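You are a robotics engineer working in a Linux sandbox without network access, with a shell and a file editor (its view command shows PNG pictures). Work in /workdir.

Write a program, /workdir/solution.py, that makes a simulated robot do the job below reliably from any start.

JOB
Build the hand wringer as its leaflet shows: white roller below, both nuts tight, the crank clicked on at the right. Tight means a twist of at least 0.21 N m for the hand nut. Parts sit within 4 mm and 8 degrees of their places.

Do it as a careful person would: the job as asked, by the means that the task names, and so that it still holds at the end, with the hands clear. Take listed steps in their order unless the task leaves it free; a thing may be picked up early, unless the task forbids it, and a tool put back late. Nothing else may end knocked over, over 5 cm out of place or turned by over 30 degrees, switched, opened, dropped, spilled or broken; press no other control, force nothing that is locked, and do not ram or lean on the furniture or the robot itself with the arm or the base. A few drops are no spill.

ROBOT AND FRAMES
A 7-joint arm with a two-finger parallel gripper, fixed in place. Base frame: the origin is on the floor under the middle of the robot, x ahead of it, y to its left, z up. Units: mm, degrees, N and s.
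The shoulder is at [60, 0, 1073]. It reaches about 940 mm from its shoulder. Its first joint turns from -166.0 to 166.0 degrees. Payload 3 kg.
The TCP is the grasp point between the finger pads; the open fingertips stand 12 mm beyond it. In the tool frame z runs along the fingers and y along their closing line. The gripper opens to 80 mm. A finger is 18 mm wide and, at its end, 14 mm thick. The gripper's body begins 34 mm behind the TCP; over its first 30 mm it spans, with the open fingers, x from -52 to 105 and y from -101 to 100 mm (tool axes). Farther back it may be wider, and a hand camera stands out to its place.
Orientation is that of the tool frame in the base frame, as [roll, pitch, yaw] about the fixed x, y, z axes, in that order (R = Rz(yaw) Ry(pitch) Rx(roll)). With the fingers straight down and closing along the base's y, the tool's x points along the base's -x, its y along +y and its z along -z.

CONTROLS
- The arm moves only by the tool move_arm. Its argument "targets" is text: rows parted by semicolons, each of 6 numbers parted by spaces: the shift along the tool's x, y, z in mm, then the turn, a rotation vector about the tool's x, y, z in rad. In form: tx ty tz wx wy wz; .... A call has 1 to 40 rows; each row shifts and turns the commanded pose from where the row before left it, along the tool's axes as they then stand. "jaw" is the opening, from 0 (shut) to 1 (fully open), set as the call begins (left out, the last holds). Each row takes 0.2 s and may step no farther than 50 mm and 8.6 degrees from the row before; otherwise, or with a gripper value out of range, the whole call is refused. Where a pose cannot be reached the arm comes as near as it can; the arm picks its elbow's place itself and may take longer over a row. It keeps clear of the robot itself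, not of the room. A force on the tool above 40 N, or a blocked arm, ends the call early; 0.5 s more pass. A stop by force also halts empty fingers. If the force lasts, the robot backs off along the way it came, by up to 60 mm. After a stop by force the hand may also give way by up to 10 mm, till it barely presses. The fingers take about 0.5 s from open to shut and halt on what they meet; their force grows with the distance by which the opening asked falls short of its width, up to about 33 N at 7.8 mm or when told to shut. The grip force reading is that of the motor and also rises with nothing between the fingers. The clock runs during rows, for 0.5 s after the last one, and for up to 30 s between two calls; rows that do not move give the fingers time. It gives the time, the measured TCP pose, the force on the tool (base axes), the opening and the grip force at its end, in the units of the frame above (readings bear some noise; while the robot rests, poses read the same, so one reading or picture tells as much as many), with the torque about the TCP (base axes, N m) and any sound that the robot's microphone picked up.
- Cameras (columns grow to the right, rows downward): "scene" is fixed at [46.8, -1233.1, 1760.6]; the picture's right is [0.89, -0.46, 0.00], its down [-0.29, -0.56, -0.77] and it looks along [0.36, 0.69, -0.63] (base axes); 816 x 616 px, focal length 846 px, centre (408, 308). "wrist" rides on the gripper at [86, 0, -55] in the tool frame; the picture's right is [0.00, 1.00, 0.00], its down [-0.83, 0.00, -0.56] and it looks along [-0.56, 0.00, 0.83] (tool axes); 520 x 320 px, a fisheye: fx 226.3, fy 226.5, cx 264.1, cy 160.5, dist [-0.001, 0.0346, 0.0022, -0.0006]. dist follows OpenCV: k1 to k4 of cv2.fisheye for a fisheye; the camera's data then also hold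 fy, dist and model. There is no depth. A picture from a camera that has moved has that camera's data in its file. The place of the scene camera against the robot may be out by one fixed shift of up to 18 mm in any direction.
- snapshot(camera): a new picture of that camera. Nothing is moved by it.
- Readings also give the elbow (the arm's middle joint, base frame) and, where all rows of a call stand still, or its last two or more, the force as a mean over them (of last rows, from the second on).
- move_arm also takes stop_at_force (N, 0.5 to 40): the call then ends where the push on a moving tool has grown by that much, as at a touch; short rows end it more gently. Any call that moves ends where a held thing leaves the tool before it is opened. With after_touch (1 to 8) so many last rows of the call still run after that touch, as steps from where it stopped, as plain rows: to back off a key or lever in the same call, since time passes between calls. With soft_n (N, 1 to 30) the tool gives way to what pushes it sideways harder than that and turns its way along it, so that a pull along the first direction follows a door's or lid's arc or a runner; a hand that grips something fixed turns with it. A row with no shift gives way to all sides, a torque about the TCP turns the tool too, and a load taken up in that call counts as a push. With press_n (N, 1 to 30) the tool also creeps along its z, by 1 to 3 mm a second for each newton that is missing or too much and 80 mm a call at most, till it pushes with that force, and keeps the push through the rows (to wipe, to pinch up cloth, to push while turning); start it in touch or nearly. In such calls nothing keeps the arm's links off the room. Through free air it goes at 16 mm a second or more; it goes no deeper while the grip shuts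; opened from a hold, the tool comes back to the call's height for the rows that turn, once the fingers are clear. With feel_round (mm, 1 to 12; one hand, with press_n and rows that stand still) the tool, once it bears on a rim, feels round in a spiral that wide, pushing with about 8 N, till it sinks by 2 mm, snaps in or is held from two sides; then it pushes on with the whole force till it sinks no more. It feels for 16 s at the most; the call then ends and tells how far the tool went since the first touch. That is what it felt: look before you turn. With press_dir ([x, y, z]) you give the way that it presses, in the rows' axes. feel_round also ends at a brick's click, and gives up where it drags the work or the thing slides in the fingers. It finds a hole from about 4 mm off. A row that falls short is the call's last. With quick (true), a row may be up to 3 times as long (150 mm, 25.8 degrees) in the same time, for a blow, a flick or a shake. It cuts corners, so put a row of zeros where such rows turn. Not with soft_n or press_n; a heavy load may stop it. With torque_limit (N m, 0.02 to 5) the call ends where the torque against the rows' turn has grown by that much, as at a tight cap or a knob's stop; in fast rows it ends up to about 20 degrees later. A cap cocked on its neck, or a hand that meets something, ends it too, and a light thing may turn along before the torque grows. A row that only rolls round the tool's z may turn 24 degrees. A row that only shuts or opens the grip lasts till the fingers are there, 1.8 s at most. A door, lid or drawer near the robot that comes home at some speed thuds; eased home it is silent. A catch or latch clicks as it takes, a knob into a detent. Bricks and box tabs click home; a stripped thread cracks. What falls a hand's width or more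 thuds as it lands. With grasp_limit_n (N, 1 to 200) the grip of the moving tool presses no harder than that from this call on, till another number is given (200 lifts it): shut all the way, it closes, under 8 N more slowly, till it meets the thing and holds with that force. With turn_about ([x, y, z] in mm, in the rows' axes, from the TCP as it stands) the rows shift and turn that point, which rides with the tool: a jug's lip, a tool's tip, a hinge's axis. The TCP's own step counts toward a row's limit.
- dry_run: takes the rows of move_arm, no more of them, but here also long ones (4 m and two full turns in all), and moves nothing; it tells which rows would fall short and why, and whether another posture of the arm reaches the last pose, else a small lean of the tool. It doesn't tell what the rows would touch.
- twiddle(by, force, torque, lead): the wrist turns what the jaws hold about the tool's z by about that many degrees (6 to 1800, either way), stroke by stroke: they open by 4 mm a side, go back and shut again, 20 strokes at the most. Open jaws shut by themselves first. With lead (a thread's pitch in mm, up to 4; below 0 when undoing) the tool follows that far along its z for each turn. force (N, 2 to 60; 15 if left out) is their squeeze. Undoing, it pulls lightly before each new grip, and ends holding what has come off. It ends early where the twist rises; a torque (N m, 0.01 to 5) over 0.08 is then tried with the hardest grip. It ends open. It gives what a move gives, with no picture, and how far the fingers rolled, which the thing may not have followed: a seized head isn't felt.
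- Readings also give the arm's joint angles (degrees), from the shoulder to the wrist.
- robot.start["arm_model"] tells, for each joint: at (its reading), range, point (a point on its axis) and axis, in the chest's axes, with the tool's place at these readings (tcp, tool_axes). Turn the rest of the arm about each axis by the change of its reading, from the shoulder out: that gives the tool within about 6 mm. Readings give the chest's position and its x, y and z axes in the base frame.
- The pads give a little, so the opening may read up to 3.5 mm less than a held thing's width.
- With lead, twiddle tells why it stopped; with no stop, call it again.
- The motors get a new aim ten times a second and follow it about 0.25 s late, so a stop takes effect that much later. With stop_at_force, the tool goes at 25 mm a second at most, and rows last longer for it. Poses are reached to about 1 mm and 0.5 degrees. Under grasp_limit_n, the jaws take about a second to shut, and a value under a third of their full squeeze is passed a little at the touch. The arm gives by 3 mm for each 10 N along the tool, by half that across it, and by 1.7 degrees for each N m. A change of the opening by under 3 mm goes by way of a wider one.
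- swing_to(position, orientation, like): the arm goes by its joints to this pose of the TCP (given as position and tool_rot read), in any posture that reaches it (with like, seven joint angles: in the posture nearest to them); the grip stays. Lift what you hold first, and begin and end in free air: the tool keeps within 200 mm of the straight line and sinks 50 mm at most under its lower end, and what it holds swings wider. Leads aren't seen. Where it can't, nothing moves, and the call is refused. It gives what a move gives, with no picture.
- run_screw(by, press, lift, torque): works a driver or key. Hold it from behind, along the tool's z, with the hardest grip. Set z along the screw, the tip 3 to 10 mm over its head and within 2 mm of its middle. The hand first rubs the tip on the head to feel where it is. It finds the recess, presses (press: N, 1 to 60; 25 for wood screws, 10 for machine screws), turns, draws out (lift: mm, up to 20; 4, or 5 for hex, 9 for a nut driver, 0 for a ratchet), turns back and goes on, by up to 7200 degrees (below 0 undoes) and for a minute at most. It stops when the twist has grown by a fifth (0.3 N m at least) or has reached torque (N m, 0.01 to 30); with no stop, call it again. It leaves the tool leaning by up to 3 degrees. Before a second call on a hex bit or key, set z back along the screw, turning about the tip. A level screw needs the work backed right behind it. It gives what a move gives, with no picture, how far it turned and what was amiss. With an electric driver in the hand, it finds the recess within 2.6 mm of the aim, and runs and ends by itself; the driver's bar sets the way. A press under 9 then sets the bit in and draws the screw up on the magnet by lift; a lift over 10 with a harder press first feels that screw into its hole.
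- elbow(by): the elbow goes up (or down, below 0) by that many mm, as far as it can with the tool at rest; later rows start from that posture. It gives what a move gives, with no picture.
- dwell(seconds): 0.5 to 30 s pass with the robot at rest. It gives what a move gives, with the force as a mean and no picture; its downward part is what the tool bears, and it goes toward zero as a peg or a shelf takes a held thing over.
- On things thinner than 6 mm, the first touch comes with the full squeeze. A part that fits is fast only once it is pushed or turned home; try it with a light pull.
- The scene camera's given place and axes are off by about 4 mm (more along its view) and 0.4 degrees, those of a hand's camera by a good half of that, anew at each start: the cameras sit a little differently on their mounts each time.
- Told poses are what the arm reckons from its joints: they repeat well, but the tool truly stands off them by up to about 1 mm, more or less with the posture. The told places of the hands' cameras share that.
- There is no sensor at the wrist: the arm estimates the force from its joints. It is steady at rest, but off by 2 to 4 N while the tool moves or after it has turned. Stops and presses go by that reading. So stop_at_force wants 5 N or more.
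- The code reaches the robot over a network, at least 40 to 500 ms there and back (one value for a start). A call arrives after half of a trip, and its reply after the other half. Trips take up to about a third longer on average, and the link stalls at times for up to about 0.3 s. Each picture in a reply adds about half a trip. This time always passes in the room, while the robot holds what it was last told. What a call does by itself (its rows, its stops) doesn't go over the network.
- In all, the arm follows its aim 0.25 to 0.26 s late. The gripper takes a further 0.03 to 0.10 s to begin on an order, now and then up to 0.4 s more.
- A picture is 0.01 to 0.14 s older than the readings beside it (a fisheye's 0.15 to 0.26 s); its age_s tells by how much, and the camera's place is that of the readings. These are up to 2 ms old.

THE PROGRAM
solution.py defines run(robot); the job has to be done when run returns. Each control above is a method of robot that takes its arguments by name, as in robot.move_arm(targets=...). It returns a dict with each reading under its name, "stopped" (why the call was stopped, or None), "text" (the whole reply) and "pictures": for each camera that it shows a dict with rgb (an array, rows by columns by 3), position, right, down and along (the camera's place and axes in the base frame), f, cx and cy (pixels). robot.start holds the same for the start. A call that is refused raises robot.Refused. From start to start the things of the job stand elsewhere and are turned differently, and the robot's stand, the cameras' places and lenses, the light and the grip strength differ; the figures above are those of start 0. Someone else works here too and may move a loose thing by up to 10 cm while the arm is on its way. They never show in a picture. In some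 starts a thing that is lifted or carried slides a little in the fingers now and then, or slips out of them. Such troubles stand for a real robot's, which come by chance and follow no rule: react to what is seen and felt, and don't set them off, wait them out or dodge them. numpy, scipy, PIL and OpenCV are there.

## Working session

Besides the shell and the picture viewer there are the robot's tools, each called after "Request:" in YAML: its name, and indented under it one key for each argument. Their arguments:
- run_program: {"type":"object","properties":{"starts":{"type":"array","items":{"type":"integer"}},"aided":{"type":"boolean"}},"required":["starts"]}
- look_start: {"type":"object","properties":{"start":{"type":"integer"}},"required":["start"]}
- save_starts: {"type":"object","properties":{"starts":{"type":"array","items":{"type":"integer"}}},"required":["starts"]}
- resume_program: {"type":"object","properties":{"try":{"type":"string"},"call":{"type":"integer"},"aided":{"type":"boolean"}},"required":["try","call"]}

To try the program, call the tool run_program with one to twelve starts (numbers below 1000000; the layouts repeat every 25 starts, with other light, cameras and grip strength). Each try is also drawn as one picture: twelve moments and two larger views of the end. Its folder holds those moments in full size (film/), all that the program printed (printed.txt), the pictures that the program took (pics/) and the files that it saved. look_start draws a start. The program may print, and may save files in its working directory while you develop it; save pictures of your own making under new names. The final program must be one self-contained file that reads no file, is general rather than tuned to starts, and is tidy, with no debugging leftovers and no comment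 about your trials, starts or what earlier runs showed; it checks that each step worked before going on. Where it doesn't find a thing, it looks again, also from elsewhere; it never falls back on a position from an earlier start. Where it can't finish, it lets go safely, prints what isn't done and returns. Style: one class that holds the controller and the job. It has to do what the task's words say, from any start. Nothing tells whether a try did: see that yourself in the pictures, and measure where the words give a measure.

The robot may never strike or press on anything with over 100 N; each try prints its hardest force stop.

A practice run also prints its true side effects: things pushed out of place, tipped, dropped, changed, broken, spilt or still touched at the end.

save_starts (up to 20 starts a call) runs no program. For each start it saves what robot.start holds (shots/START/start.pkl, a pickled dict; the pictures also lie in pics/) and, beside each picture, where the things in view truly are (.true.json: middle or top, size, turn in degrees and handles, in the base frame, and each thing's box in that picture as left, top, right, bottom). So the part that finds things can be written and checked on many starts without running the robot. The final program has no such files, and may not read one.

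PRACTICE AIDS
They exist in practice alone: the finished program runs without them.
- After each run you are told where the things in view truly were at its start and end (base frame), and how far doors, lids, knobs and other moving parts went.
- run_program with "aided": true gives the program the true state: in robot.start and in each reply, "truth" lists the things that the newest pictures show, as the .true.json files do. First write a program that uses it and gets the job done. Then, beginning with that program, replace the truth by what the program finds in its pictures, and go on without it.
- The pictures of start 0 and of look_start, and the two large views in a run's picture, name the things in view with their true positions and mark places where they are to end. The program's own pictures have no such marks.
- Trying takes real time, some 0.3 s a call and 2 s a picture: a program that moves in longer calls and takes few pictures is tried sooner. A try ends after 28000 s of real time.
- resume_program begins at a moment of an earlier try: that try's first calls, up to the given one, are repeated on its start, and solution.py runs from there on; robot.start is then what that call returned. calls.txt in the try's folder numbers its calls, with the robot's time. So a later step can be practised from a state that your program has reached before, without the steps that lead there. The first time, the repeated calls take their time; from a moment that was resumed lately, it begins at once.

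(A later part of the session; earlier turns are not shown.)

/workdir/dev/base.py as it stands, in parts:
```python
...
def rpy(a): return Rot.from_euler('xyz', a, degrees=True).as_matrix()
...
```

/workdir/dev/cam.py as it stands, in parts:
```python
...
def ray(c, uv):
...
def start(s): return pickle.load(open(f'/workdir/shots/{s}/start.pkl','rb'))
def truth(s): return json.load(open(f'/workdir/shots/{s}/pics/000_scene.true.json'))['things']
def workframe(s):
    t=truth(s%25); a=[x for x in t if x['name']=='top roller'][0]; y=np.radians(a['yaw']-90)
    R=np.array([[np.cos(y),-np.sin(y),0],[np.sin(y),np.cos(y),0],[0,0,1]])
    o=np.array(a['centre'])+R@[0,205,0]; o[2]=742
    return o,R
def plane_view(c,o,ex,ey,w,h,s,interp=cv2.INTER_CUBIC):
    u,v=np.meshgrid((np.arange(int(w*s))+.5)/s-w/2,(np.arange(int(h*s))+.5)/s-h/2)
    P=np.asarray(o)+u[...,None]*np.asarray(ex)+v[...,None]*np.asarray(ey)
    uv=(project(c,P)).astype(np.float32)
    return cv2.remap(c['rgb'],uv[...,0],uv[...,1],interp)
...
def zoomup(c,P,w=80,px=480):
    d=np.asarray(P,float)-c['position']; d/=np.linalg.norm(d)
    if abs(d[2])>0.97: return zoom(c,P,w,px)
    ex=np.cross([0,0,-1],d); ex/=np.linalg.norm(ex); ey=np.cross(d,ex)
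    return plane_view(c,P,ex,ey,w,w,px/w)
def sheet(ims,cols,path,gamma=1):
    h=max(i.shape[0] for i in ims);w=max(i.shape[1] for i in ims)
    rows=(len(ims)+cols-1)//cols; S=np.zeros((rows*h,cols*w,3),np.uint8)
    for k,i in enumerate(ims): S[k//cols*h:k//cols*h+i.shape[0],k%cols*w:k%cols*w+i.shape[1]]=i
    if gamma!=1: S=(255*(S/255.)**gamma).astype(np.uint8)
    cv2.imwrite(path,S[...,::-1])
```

```bash
cd /workdir && ls runs/005_start12 && cut -c1-170 runs/005_start12/printed.txt | awk 'NR>14 && NR<60' ; head -8 runs/005_start12/calls.txt | cut -c1-200; cd dev; python3 -c "
from cam import *
S=pickle.load(open('../runs/005_start12/shots.pkl','rb'))
print([(i,s['name']) for i,s in enumerate(S)]); print(S[0]['text'])
sheet([s['pic']['rgb'] for s in S[:12]],3,'../v/a.png')
print([t for s in S for t in s['truth'] if 'leaf' in t['name']][:1])
"
```

```text
calls.txt
film
film.png
pics
printed.txt
shots.pkl
solution.py
go t=35.8 [ 536.   493.3 1022. ] err [-0.2  0.6 -0.3] 0.10 F [0.6, -1.1, 2.8] w 79.9 None [53.3, 19.5, -7.8, 104.3, 3.4, 41.7, -0.8]
go t=37.4 [411.1 369.1 989.3] err [ 0.2 -0.4  0.3] 0.43 F [2.1, -0.3, 3.2] w 79.9 None [53.1, 8.5, -7.0, 117.8, 1.2, 71.0, 0.2]
go t=40.8 [373.9 508.7 958.1] err [ 0.5 -0.5  1.1] 0.18 F [0.9, 0.4, 2.7] w 79.9 None [59.1, 37.6, -4.2, 78.5, 8.2, 98.0, 8.7]
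go t=44.4 [346.9 481.7 971. ] err [ 0.4 -0.1 -0.4] 0.29 F [0.4, -1.1, 3.2] w 79.9 None [64.0, 9.2, -5.0, 122.6, 1.4, 48.4, 13.4]
go t=47.5 [523.7 304.9 971. ] err [-0.3  0.   0.7] 0.36 F [0.6, -1.0, 3.9] w 79.9 None [47.3, 8.3, -14.2, 123.9, 3.0, 48.0, -13.8]
go t=50.4 [550.7 331.9 958.1] err [0.3 0.1 0.6] 0.25 F [0.4, -0.5, 3.5] w 79.9 None [47.7, 37.4, -15.7, 80.5, 2.1, 96.8, -13.1]
go t=52.5 [ 550.8  331.8 1002. ] err [ 0.   0.2 -0.1] 0.14 F [2.4, -0.5, 3.0] w 79.9 None [47.4, 35.4, -15.6, 77.2, 1.5, 102.1, -13.3]
go t=55.8 [ 489.6  336.4 1002. ] err [-0.4  0.1  0.4] 0.30 F [0.0, 0.2, -3.0] w 79.9 None [65.3, 4.3, -23.7, 125.1, -17.0, 51.3, 97.5]
go t=56.8 [489.6 336.4 935.3] err [ 0.7 -0.9 -0.1] 0.44 F [-1.5, -0.9, -2.5] w 79.9 None [67.4, 11.5, -26.6, 127.9, -14.7, 42.0, 96.8]
go t=59.0 [ 489.5  335.7 1002. ] err [-0.4  0.7  0.1] 0.19 F [-0.5, -0.1, -2.4] w 79.9 None [67.6, 4.4, -26.2, 125.0, -16.5, 51.4, 96.5]
go t=64.2 [ 378.4  447.6 1002. ] err [0.4 0.2 0.4] 0.41 F [2.7, -1.3, 4.3] w 79.9 None [67.1, 4.5, -16.5, 124.5, 21.2, 51.5, -97.8]
go t=65.2 [378.4 447.6 935.3] err [-0.2 -1.  -0.8] 0.27 F [2.4, 0.2, 6.2] w 79.9 None [66.0, 11.0, -14.6, 127.1, 25.5, 43.5, -102.1]
go t=67.5 [ 378.1  446.7 1002. ] err [ 0.7 -0.1  0.7] 0.19 F [0.6, 0.1, 4.6] w 79.9 None [65.5, 4.4, -14.8, 124.6, 20.0, 51.5, -96.8]
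go t=72.8 [ 303.5  522.4 1002. ] err [0.2 0.9 0.4] 0.72 F [-1.2, -0.1, -1.1] w 79.9 None [120.3, 29.3, -52.5, 104.5, -11.1, 73.1, 118.7]
go t=74.0 [303.5 522.4 884.2] err [ 0.7 -0.6 -0.1] 0.36 F [-1.2, -1.0, -0.6] w 79.9 None [127.1, 51.0, -60.7, 108.2, 10.9, 61.0, 108.9]
go t=76.5 [ 303.7  521.6 1002. ] err [-1.1 -0.2 -0.2] 0.14 F [-1.7, -0.9, -2.3] w 79.9 None [133.2, 41.5, -69.8, 105.8, 3.8, 71.4, 107.2]
go t=79.9 [ 290.1  424.8 1002. ] err [-0.6  0.4  0.2] 0.58 F [0.2, -0.5, 1.2] w 79.9 None [125.5, -30.0, -66.8, 150.0, -90.0, 31.7, 84.6]
go t=81.1 [290.1 424.8 890.5] err [ 0.   0.3 -0.5] 0.37 F [1.4, -1.2, 2.5] w 79.9 None [155.9, -31.6, -100.7, 147.0, -117.9, 33.2, 108.4]
go t=83.6 [ 290.1  425.4 1002. ] err [-1.   0.4  0.8] 0.13 F [1.5, -2.1, 1.6] w 79.9 None [128.4, -33.8, -69.0, 150.0, -91.5, 35.1, 84.9]
go t=85.6 [ 453.3  199.2 1002. ] err [-0.  -0.9 -1.1] 0.32 F [0.7, 0.3, 2.7] w 79.9 None [105.7, -54.9, -73.0, 141.5, -56.0, 69.8, 22.3]
go t=87.0 [453.3 199.2 824. ] err [ 0.7 -0.5  0.1] 0.31 F [0.0, -0.3, 3.6] w 79.9 None [122.6, -53.7, -105.3, 142.8, -78.1, 51.1, 32.0]
go t=89.7 [ 453.5  198.9 1002. ] err [-0.1 -0.5  1.3] 0.20 F [1.3, -1.2, 3.5] w 79.9 None [105.2, -53.6, -72.5, 141.5, -55.2, 69.3, 22.1]
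go t=92.7 [ 476.5  165.6 1002. ] err [ 1.   0.3 -1.1] 0.63 F [-1.3, 3.4, -1.0] w 79.9 None [103.7, -46.8, -85.7, 131.1, -15.6, 68.6, 78.9]
go t=94.3 [476.5 165.6 808.1] err [ 0.9  0.5 -0.1] 0.45 F [-0.9, 0.8, 0.4] w 79.9 None [123.4, -53.6, -116.2, 132.7, -28.3, 48.3, 74.2]
go t=97.2 [ 477.3  166.1 1002. ] err [-0.5 -0.4  0.4] 0.20 F [-0.6, 0.5, -1.4] w 79.9 None [103.3, -46.5, -85.2, 131.4, -15.7, 68.5, 78.1]
go t=102.4 [ 465.9  176.2 1002. ] err [ 0.   0.1 -0.3] 0.65 F [2.7, -0.2, 4.8] w 79.9 None [109.3, -81.9, -78.0, 132.1, -51.8, 85.3, -73.1]
go t=103.8 [465.9 176.2 822.4] err [-1.2  0.2  0.5] 0.39 F [1.8, -0.8, 7.2] w 79.9 None [111.6, -82.2, -102.1, 134.4, -67.2, 68.8, -77.1]
go t=106.5 [ 464.9  176.3 1002. ] err [ 0.5 -0.4 -0.8] 0.22 F [1.6, -0.7, 4.7] w 79.9 None [108.5, -77.8, -78.7, 132.4, -49.3, 82.8, -74.1]
go t=107.3 [ 465.4  175.9 1002. ] err [-0.2 -0.2  0.5] 0.20 F [1.9, -0.5, 5.3] w 79.9 None [108.5, -77.8, -78.6, 132.3, -49.0, 83.0, -74.2]
go t=112.7 [  54.7  705.1 1002. ] err [ 25.7 -33.1  -1. ] 4.42 F [1.5, 0.5, 4.5] w 79.9 None [95.2, 62.3, -21.2, 30.3, 15.3, 119.7, -9.4]
go t=113.8 [ 54.7 705.1 798.1] err [ 17.9 -25.2 141.8] 3.37 F [2.0, -1.2, 5.0] w 79.9 None [94.3, 69.2, -19.0, 26.4, 15.1, 117.3, -7.1]
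go t=117.8 [ 54.5 664.5 799.5] err [ 0.5 -0.5  0.3] 0.20 F [0.5, -0.4, 2.3] w 79.9 None [121.6, 46.0, -31.3, 104.4, 25.7, 30.7, 37.7]
go t=121.2 [ 55.  664.3 799.5] err [-0.5  0.2  0.5] 0.24 F [0.9, 0.5, 4.6] w 79.9 None [104.8, 40.4, -13.8, 107.6, 20.2, 23.3, -13.5]
go t=124.5 [ 55.5 664.5 799.5] err [-0.1  0.1 -0.2] 0.25 F [1.8, 0.8, 6.0] w 79.9 None [86.6, 40.0, 3.2, 104.9, 13.6, 29.1, -63.0]
go t=127.4 [  55.7  664.5 1002. ] err [-0.9 -0.2  0.5] 0.00 F [1.5, -0.8, 4.6] w 79.9 None [87.6, 20.4, 1.2, 103.2, 10.7, 50.2, -57.8]
go t=130.2 [ 251.4  497.5 1002. ] err [0.5 1.2 0.1] 0.31 F [1.1, 0.8, 3.1] w 79.9 None [82.6, 23.9, -16.0, 95.0, 4.5, 96.2, -3.9]
go t=131.7 [251.4 497.5 818.1] err [ 0.1  1.4 59.8] 0.72 F [0.9, -0.3, 3.7] w 79.9 stopped in row 5: the force on the tool passed its limit at 40 N (the readings are from
go t=134.8 [236.3 459.8 819.5] err [13.5 27.9 46.8] 37.46 F [4.7, 9.5, -0.2] w 79.9 stopped in row 6: the force on the tool passed its limit at 48 N (the readings are fro
go t=137.4 [236.7 459.3 819.5] err [10.4 25.5 40.5] 20.31 F [0.6, 2.4, 4.0] w 79.9 stopped in row 4: the force on the tool passed its limit at 40 N (the readings are from
go t=139.7 [237.3 459.4 819.5] err [ 8.8 20.6 40.6] 57.34 F [1.8, 0.7, 3.3] w 79.9 stopped in row 3: the force on the tool passed its limit at 40 N (the readings are from
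go t=142.4 [ 246.1  480.4 1002. ] err [-0.4 -0.1 -0.3] 0.10 F [1.1, -1.8, 2.3] w 79.9 None [86.9, 0.4, -16.7, 128.5, -5.8, 53.6, 9.9]
go t=144.4 [   7.7  628.  1002. ] err [0.9 0.8 0.5] 0.27 F [2.7, -2.8, 5.5] w 79.9 None [96.6, 45.1, -3.3, 59.2, 1.8, 109.9, -0.8]
go t=146.0 [  7.7 628.  811.1] err [-0.7 -1.2 -0.3] 0.59 F [1.9, -1.8, 5.3] w 79.9 None [96.7, 56.8, -3.1, 67.1, 2.7, 90.7, -1.3]
go t=149.7 [ 10.5 587.5 812.5] err [0.8 0.5 0.9] 0.18 F [1.1, 0.4, 1.8] w 79.9 None [117.2, 31.1, -20.6, 122.9, 4.1, 21.4, 51.5]
go t=153.2 [ 11.1 587.3 812.5] err [-0.2  0.5 -0.3] 0.44 F [0.6, 0.8, 3.4] w 79.9 None [94.4, 28.8, 0.3, 125.8, 0.6, 14.2, -0.8]
1 0.8 s move_arm
2 3.6 s move_arm
3 6.1 s move_arm
4 7.2 s dwell
5 7.3 s snapshot
6 8.7 s move_arm
7 9.8 s dwell
8 9.9 s snapshot
[(0, 'leafA'), (1, 'leafA'), (2, 'leafA'), (3, 'leafA'), (4, 'leafB'), (5, 'leafB'), (6, 'leafB'), (7, 'leafB'), (8, 'leafC'), (9, 'leafC'), (10, 'frameTop'), (11, 'postL'), (12, 'postL'), (13, 'postR'), (14, 'postR'), (15, 'postRs'), (16, 'postLs'), (17, 'postLo'), (18, 'postLf'), (19, 'shaftR'), (20, 'shaftR'), (21, 'shaftR'), (22, 'bearing block'), (23, 'bearing block'), (24, 'bearing block'), (25, 'bearing block'), (26, 'bearing block'), (27, 'bearing block'), (28, 'bearing block'), (29, 'bearing block'), (30, 'pressure pad'), (31, 'pressure pad'), (32, 'pressure pad'), (33, 'pressure pad'), (34, 'buffer'), (35, 'buffer'), (36, 'buffer'), (37, 'buffer'), (38, 'hand nut'), (39, 'hand nut'), (40, 'hand nut'), (41, 'hand nut'), (42, 'crank'), (43, 'crank'), (44, 'crank'), (45, 'crank'), (46, 'end')]
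taken
[{'name': 'wringer leaflet', 'centre': [626.0, 491.0, 863.0], 'size': [420.0, 193.0, 265.0], 'yaw': -48.0, 'tilt': 0, 'foot_top_z': [730.0, 995.0]}]
```

View /workdir/v/a.png

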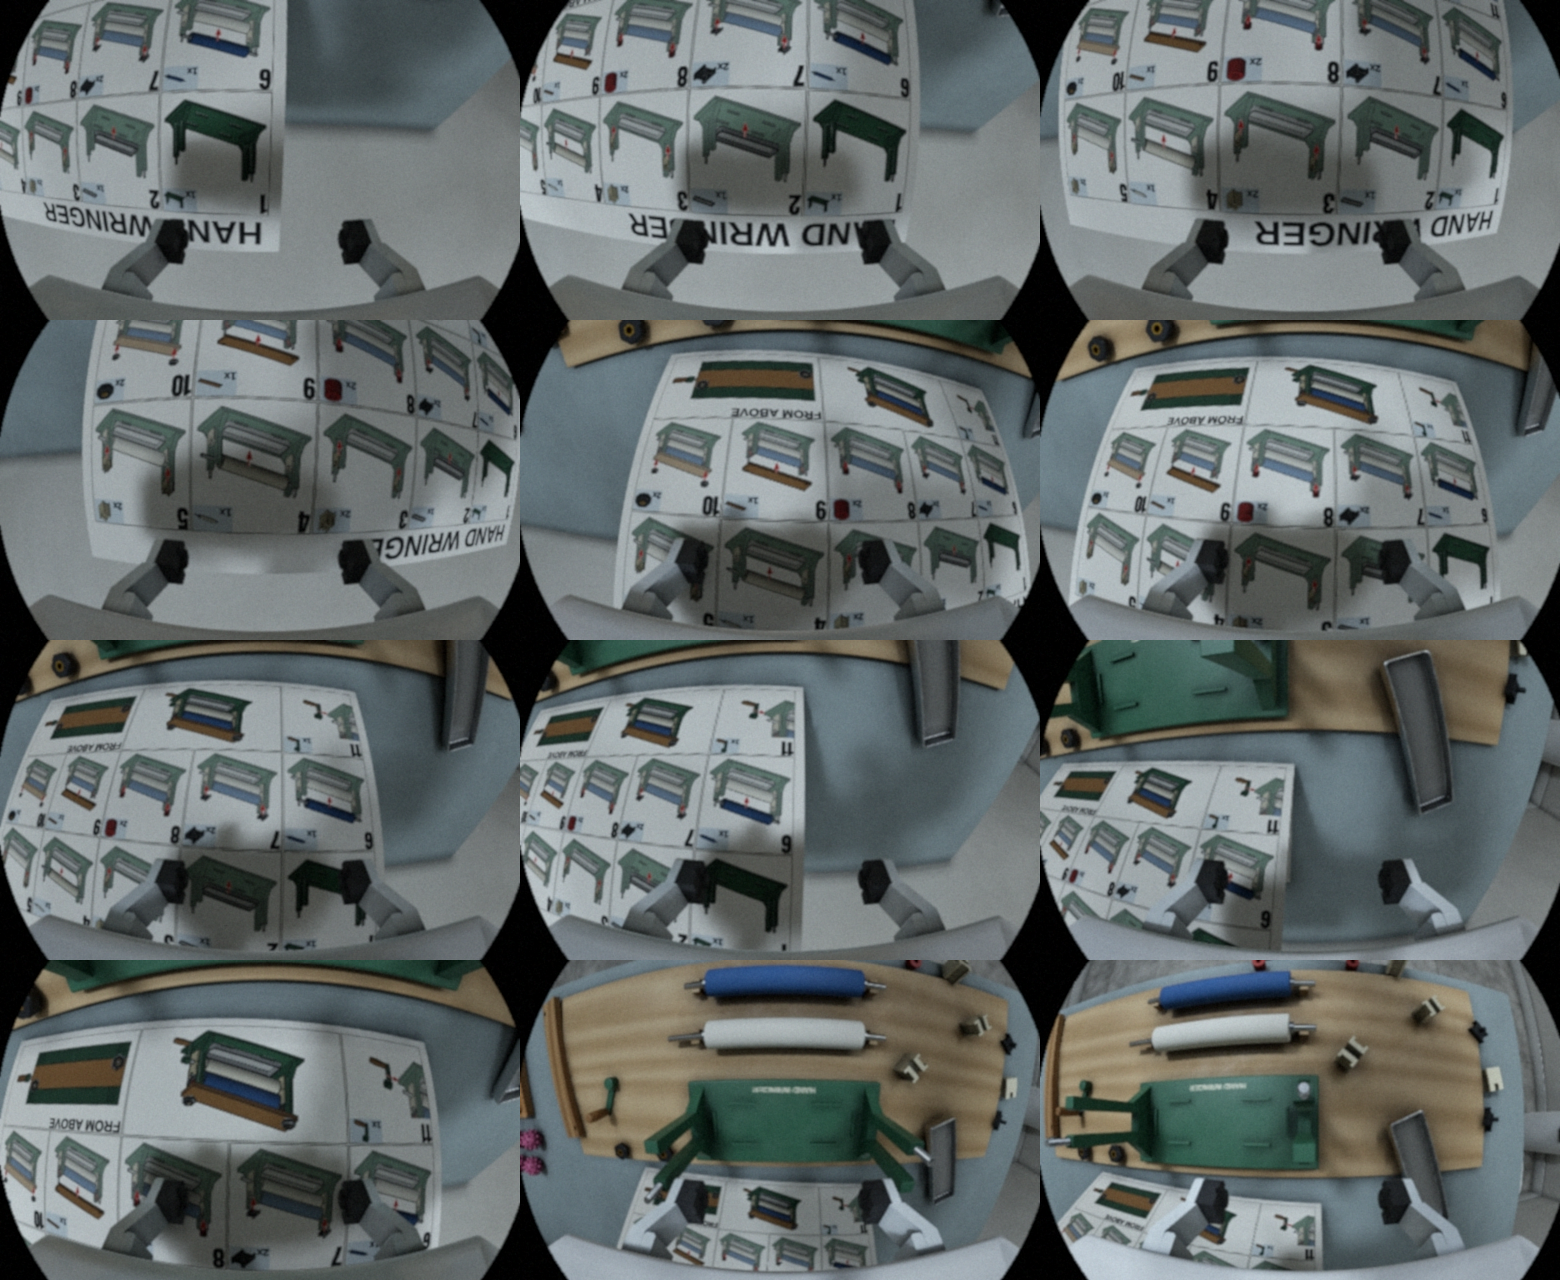

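```bash
cd /workdir/dev; python3 -c "
from cam import *
S=pickle.load(open('../runs/005_start12/shots.pkl','rb'))
o,R=workframe(12)
ex=R@[.9986,-.052,0]; ey=R@[-.02,-.39,-.92]
def v(i,uv,w=110,h=110):
    c=S[i]['pic']; d=ray(c,uv); n=np.cross(ex,ey); P0=o+R@[50,215,200]
    P=c['position']+d*((P0-c['position'])@n/(d@n)); return plane_view(c,P,ex,ey,w,h,500/w)
sheet([v(2,(240,150)),v(3,(250,150)),v(3,(140,150)),v(6,(240,130)),v(6,(145,130)),v(4,(250,140)),v(9,(385,120)),v(9,(240,115),150,150),v(9,(75,110),150,150)],3,'../v/a.png',.7)
"
```

```text
(no output)
```

View /workdir/v/a.png

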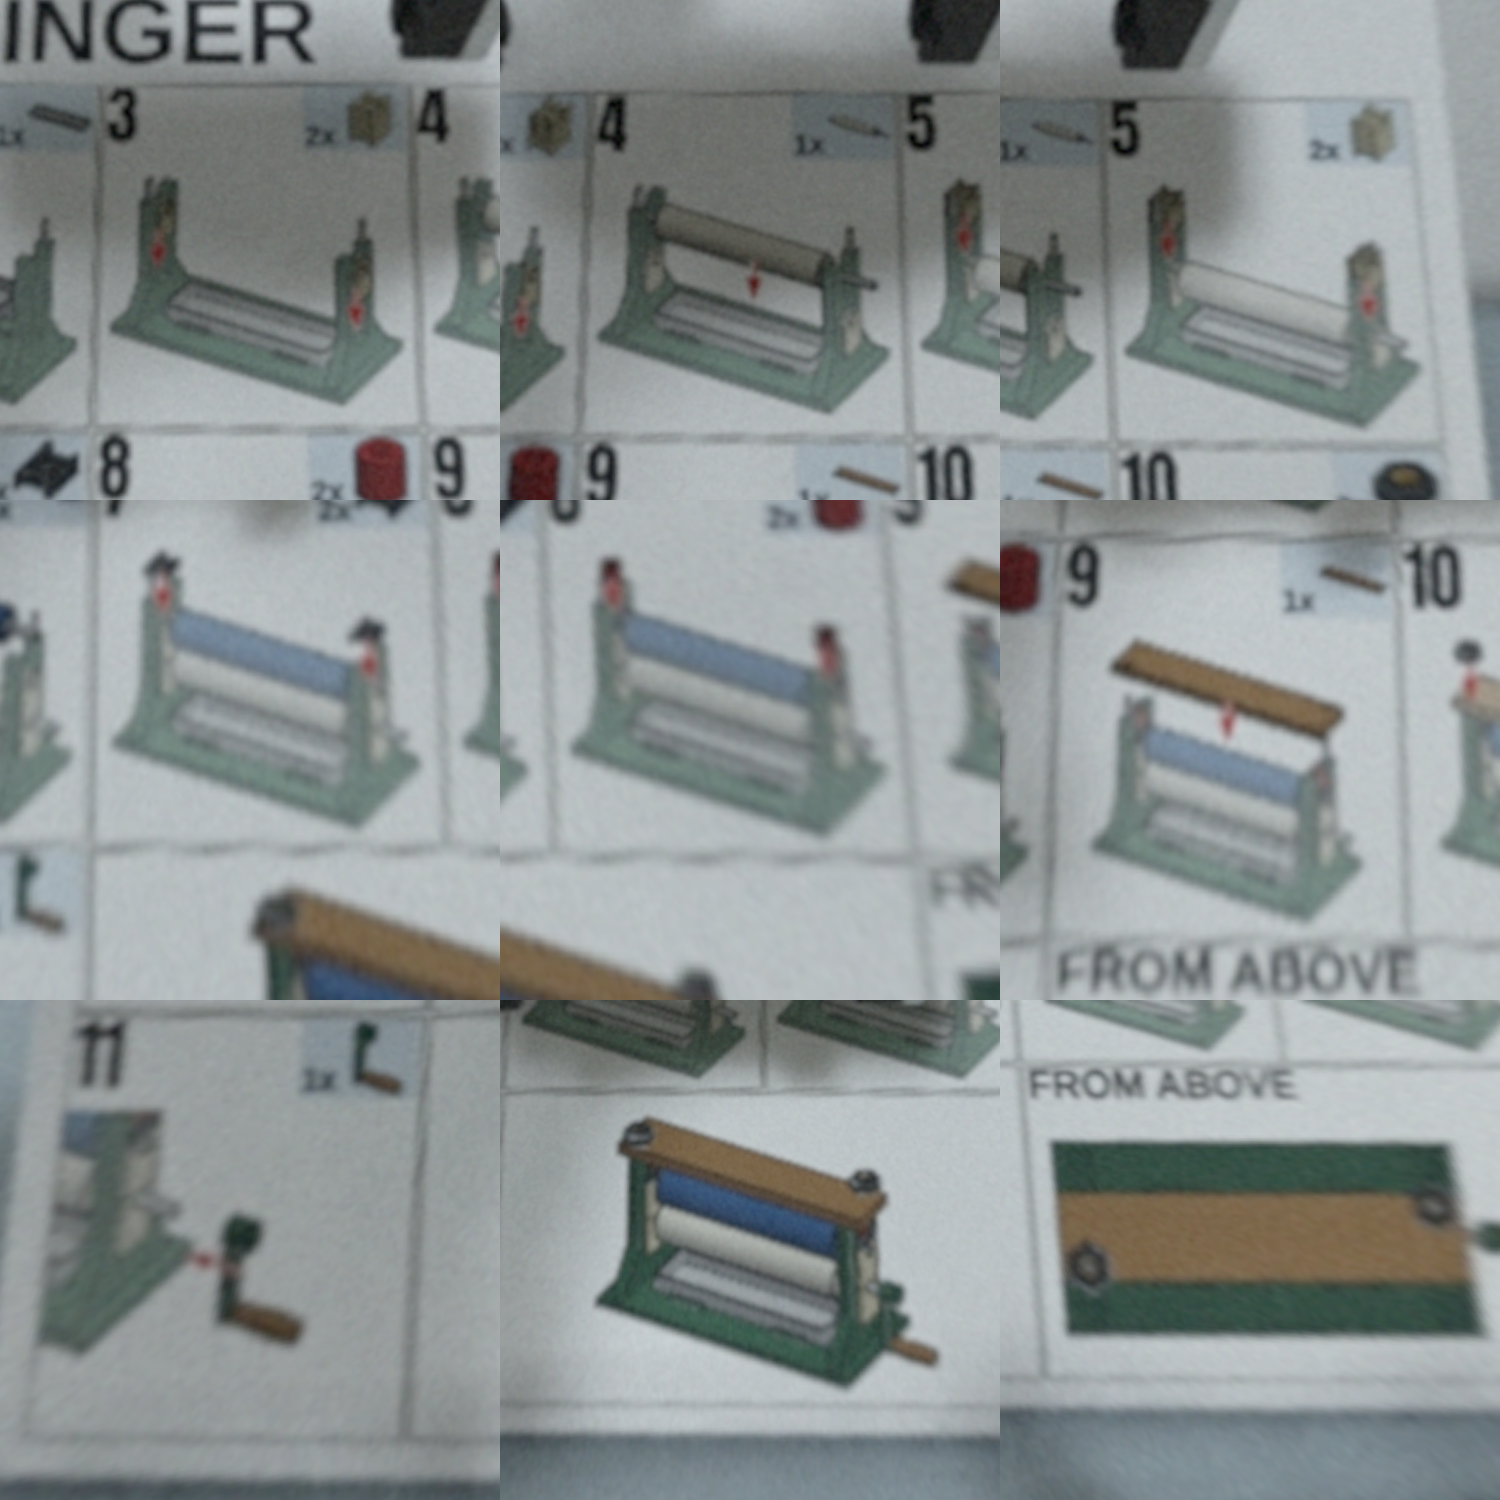

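```bash
cd /workdir/dev; python3 -c "
from cam import *
S=pickle.load(open('../runs/005_start12/shots.pkl','rb'))
o,R=workframe(12)
W=lambda *p:o+R@p
z=lambda i,p,w:zoomup(S[i]['pic'],p,w,400)
ims=[z(11,W(-125,0,160),90),z(12,W(-125,0,150),110),z(15,W(125,0,100),170),z(17,W(-125,0,90),220),z(18,W(-125,0,90),220),z(19,W(140,-130,25),90),z(20,W(140,-130,25),90),z(21,W(150,-130,25),90)]
for i in (23,24,25): ims.append(z(i,[55,665,742],70))
ims.append(z(26,[243,455,762],70))
for i in (30,31,32,33): ims.append(z(i,[11,588,755],70))
sheet(ims,4,'../v/a.png',.6)
"
```

```text
(no output)
```

View /workdir/v/a.png

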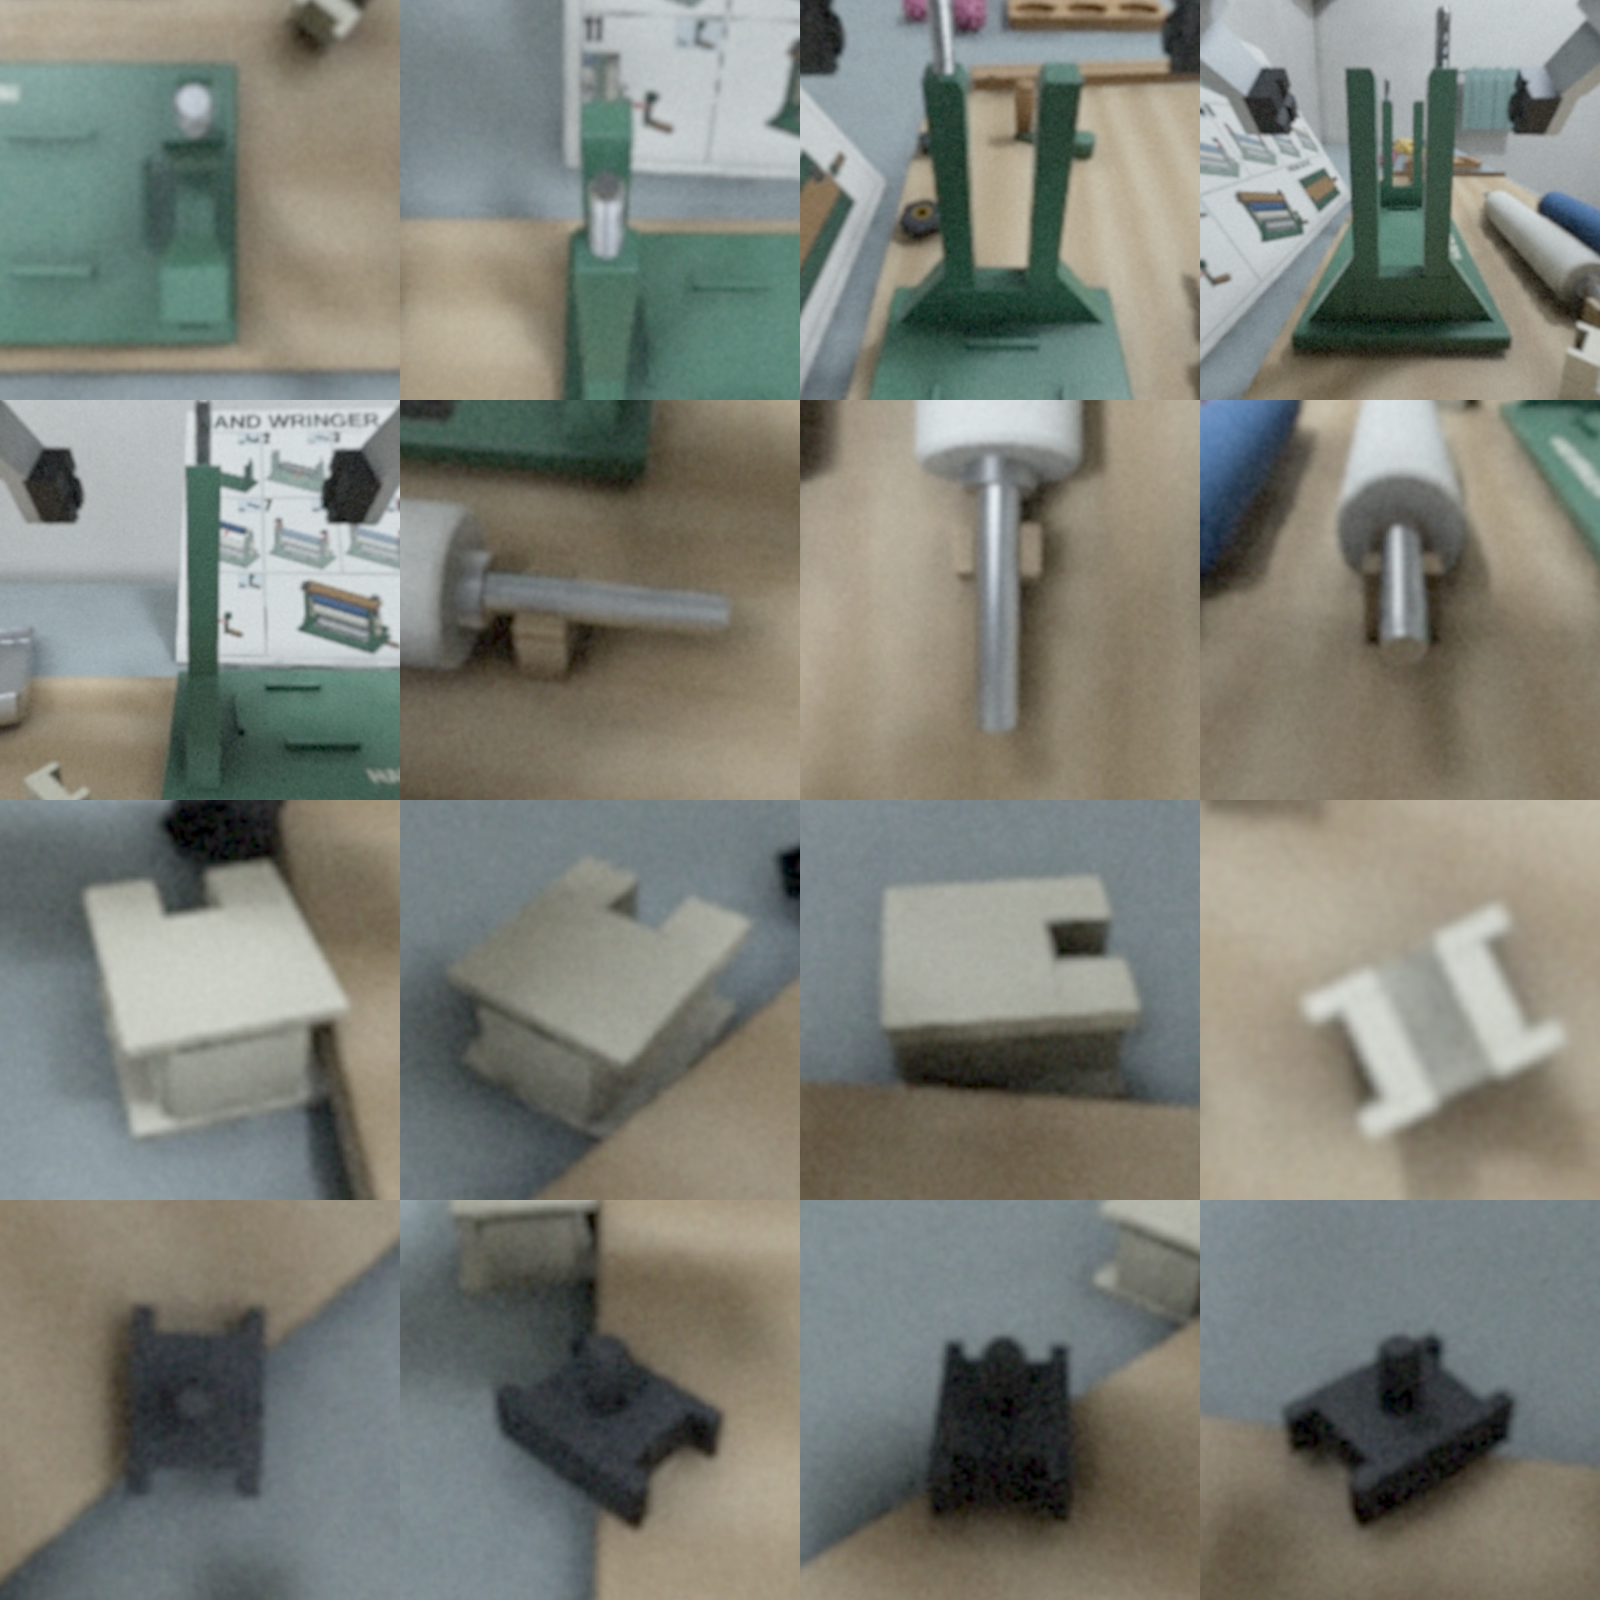

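```bash
cd /workdir/dev; cat > hand.py <<'EOF'
from cam import *
from base import rpy
import itertools
def boxes_on(c,P,w,px,boxes):
    d=np.asarray(P,float)-c['position']; L=np.linalg.norm(d); d/=L
    ex=np.cross([0,0,-1],d); ex/=np.linalg.norm(ex); ey=np.cross(d,ex)
    im=plane_view(c,P,ex,ey,w,w,px/w).copy()
    def pr(Q):
        q=Q-c['position']; return tuple(np.round((np.array([q@ex,q@ey])/(q@d)*L+w/2)*px/w).astype(int))
    for (p,R,lo,hi,col) in boxes:
        V=np.array(list(itertools.product(*zip(lo,hi))),float)
        for i in range(8):
            for b in (1,2,4):
                if not i&b: cv2.line(im,pr(p+R@V[i]),pr(p+R@V[i|b]),col,1)
    return im
if __name__=='__main__':
    ims=[]
    for s in (9,7,8,6,4,22):
        d=start(s); c=d['pictures']['scene']; p=np.array(d['position']); R=rpy(d['tool_rot'])
        # correct the scene camera with the true boxes
        t=[x for x in truth(s) if x['name'] in('buffer','hand nut','bearing block','pressure pad')]
        B=[((-31,-102,-100),(31,102,-34)),((-52,-22,-100),(-28,22,-55)),((72,-14,-85),(112,14,-48)),((-9,40,-34),(9,54,12)),((-9,-54,-34),(9,-40,12)),((-44,-44,-160),(44,44,-100))]
        ims.append(boxes_on(c,p+R@[20,0,-80],260,520,[(p,R,lo,hi,(255,0,0)) for lo,hi in B]))
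    sheet(ims,3,'../v/a.png',.8)
EOF
python3 hand.py
```

```text
(no output)
```

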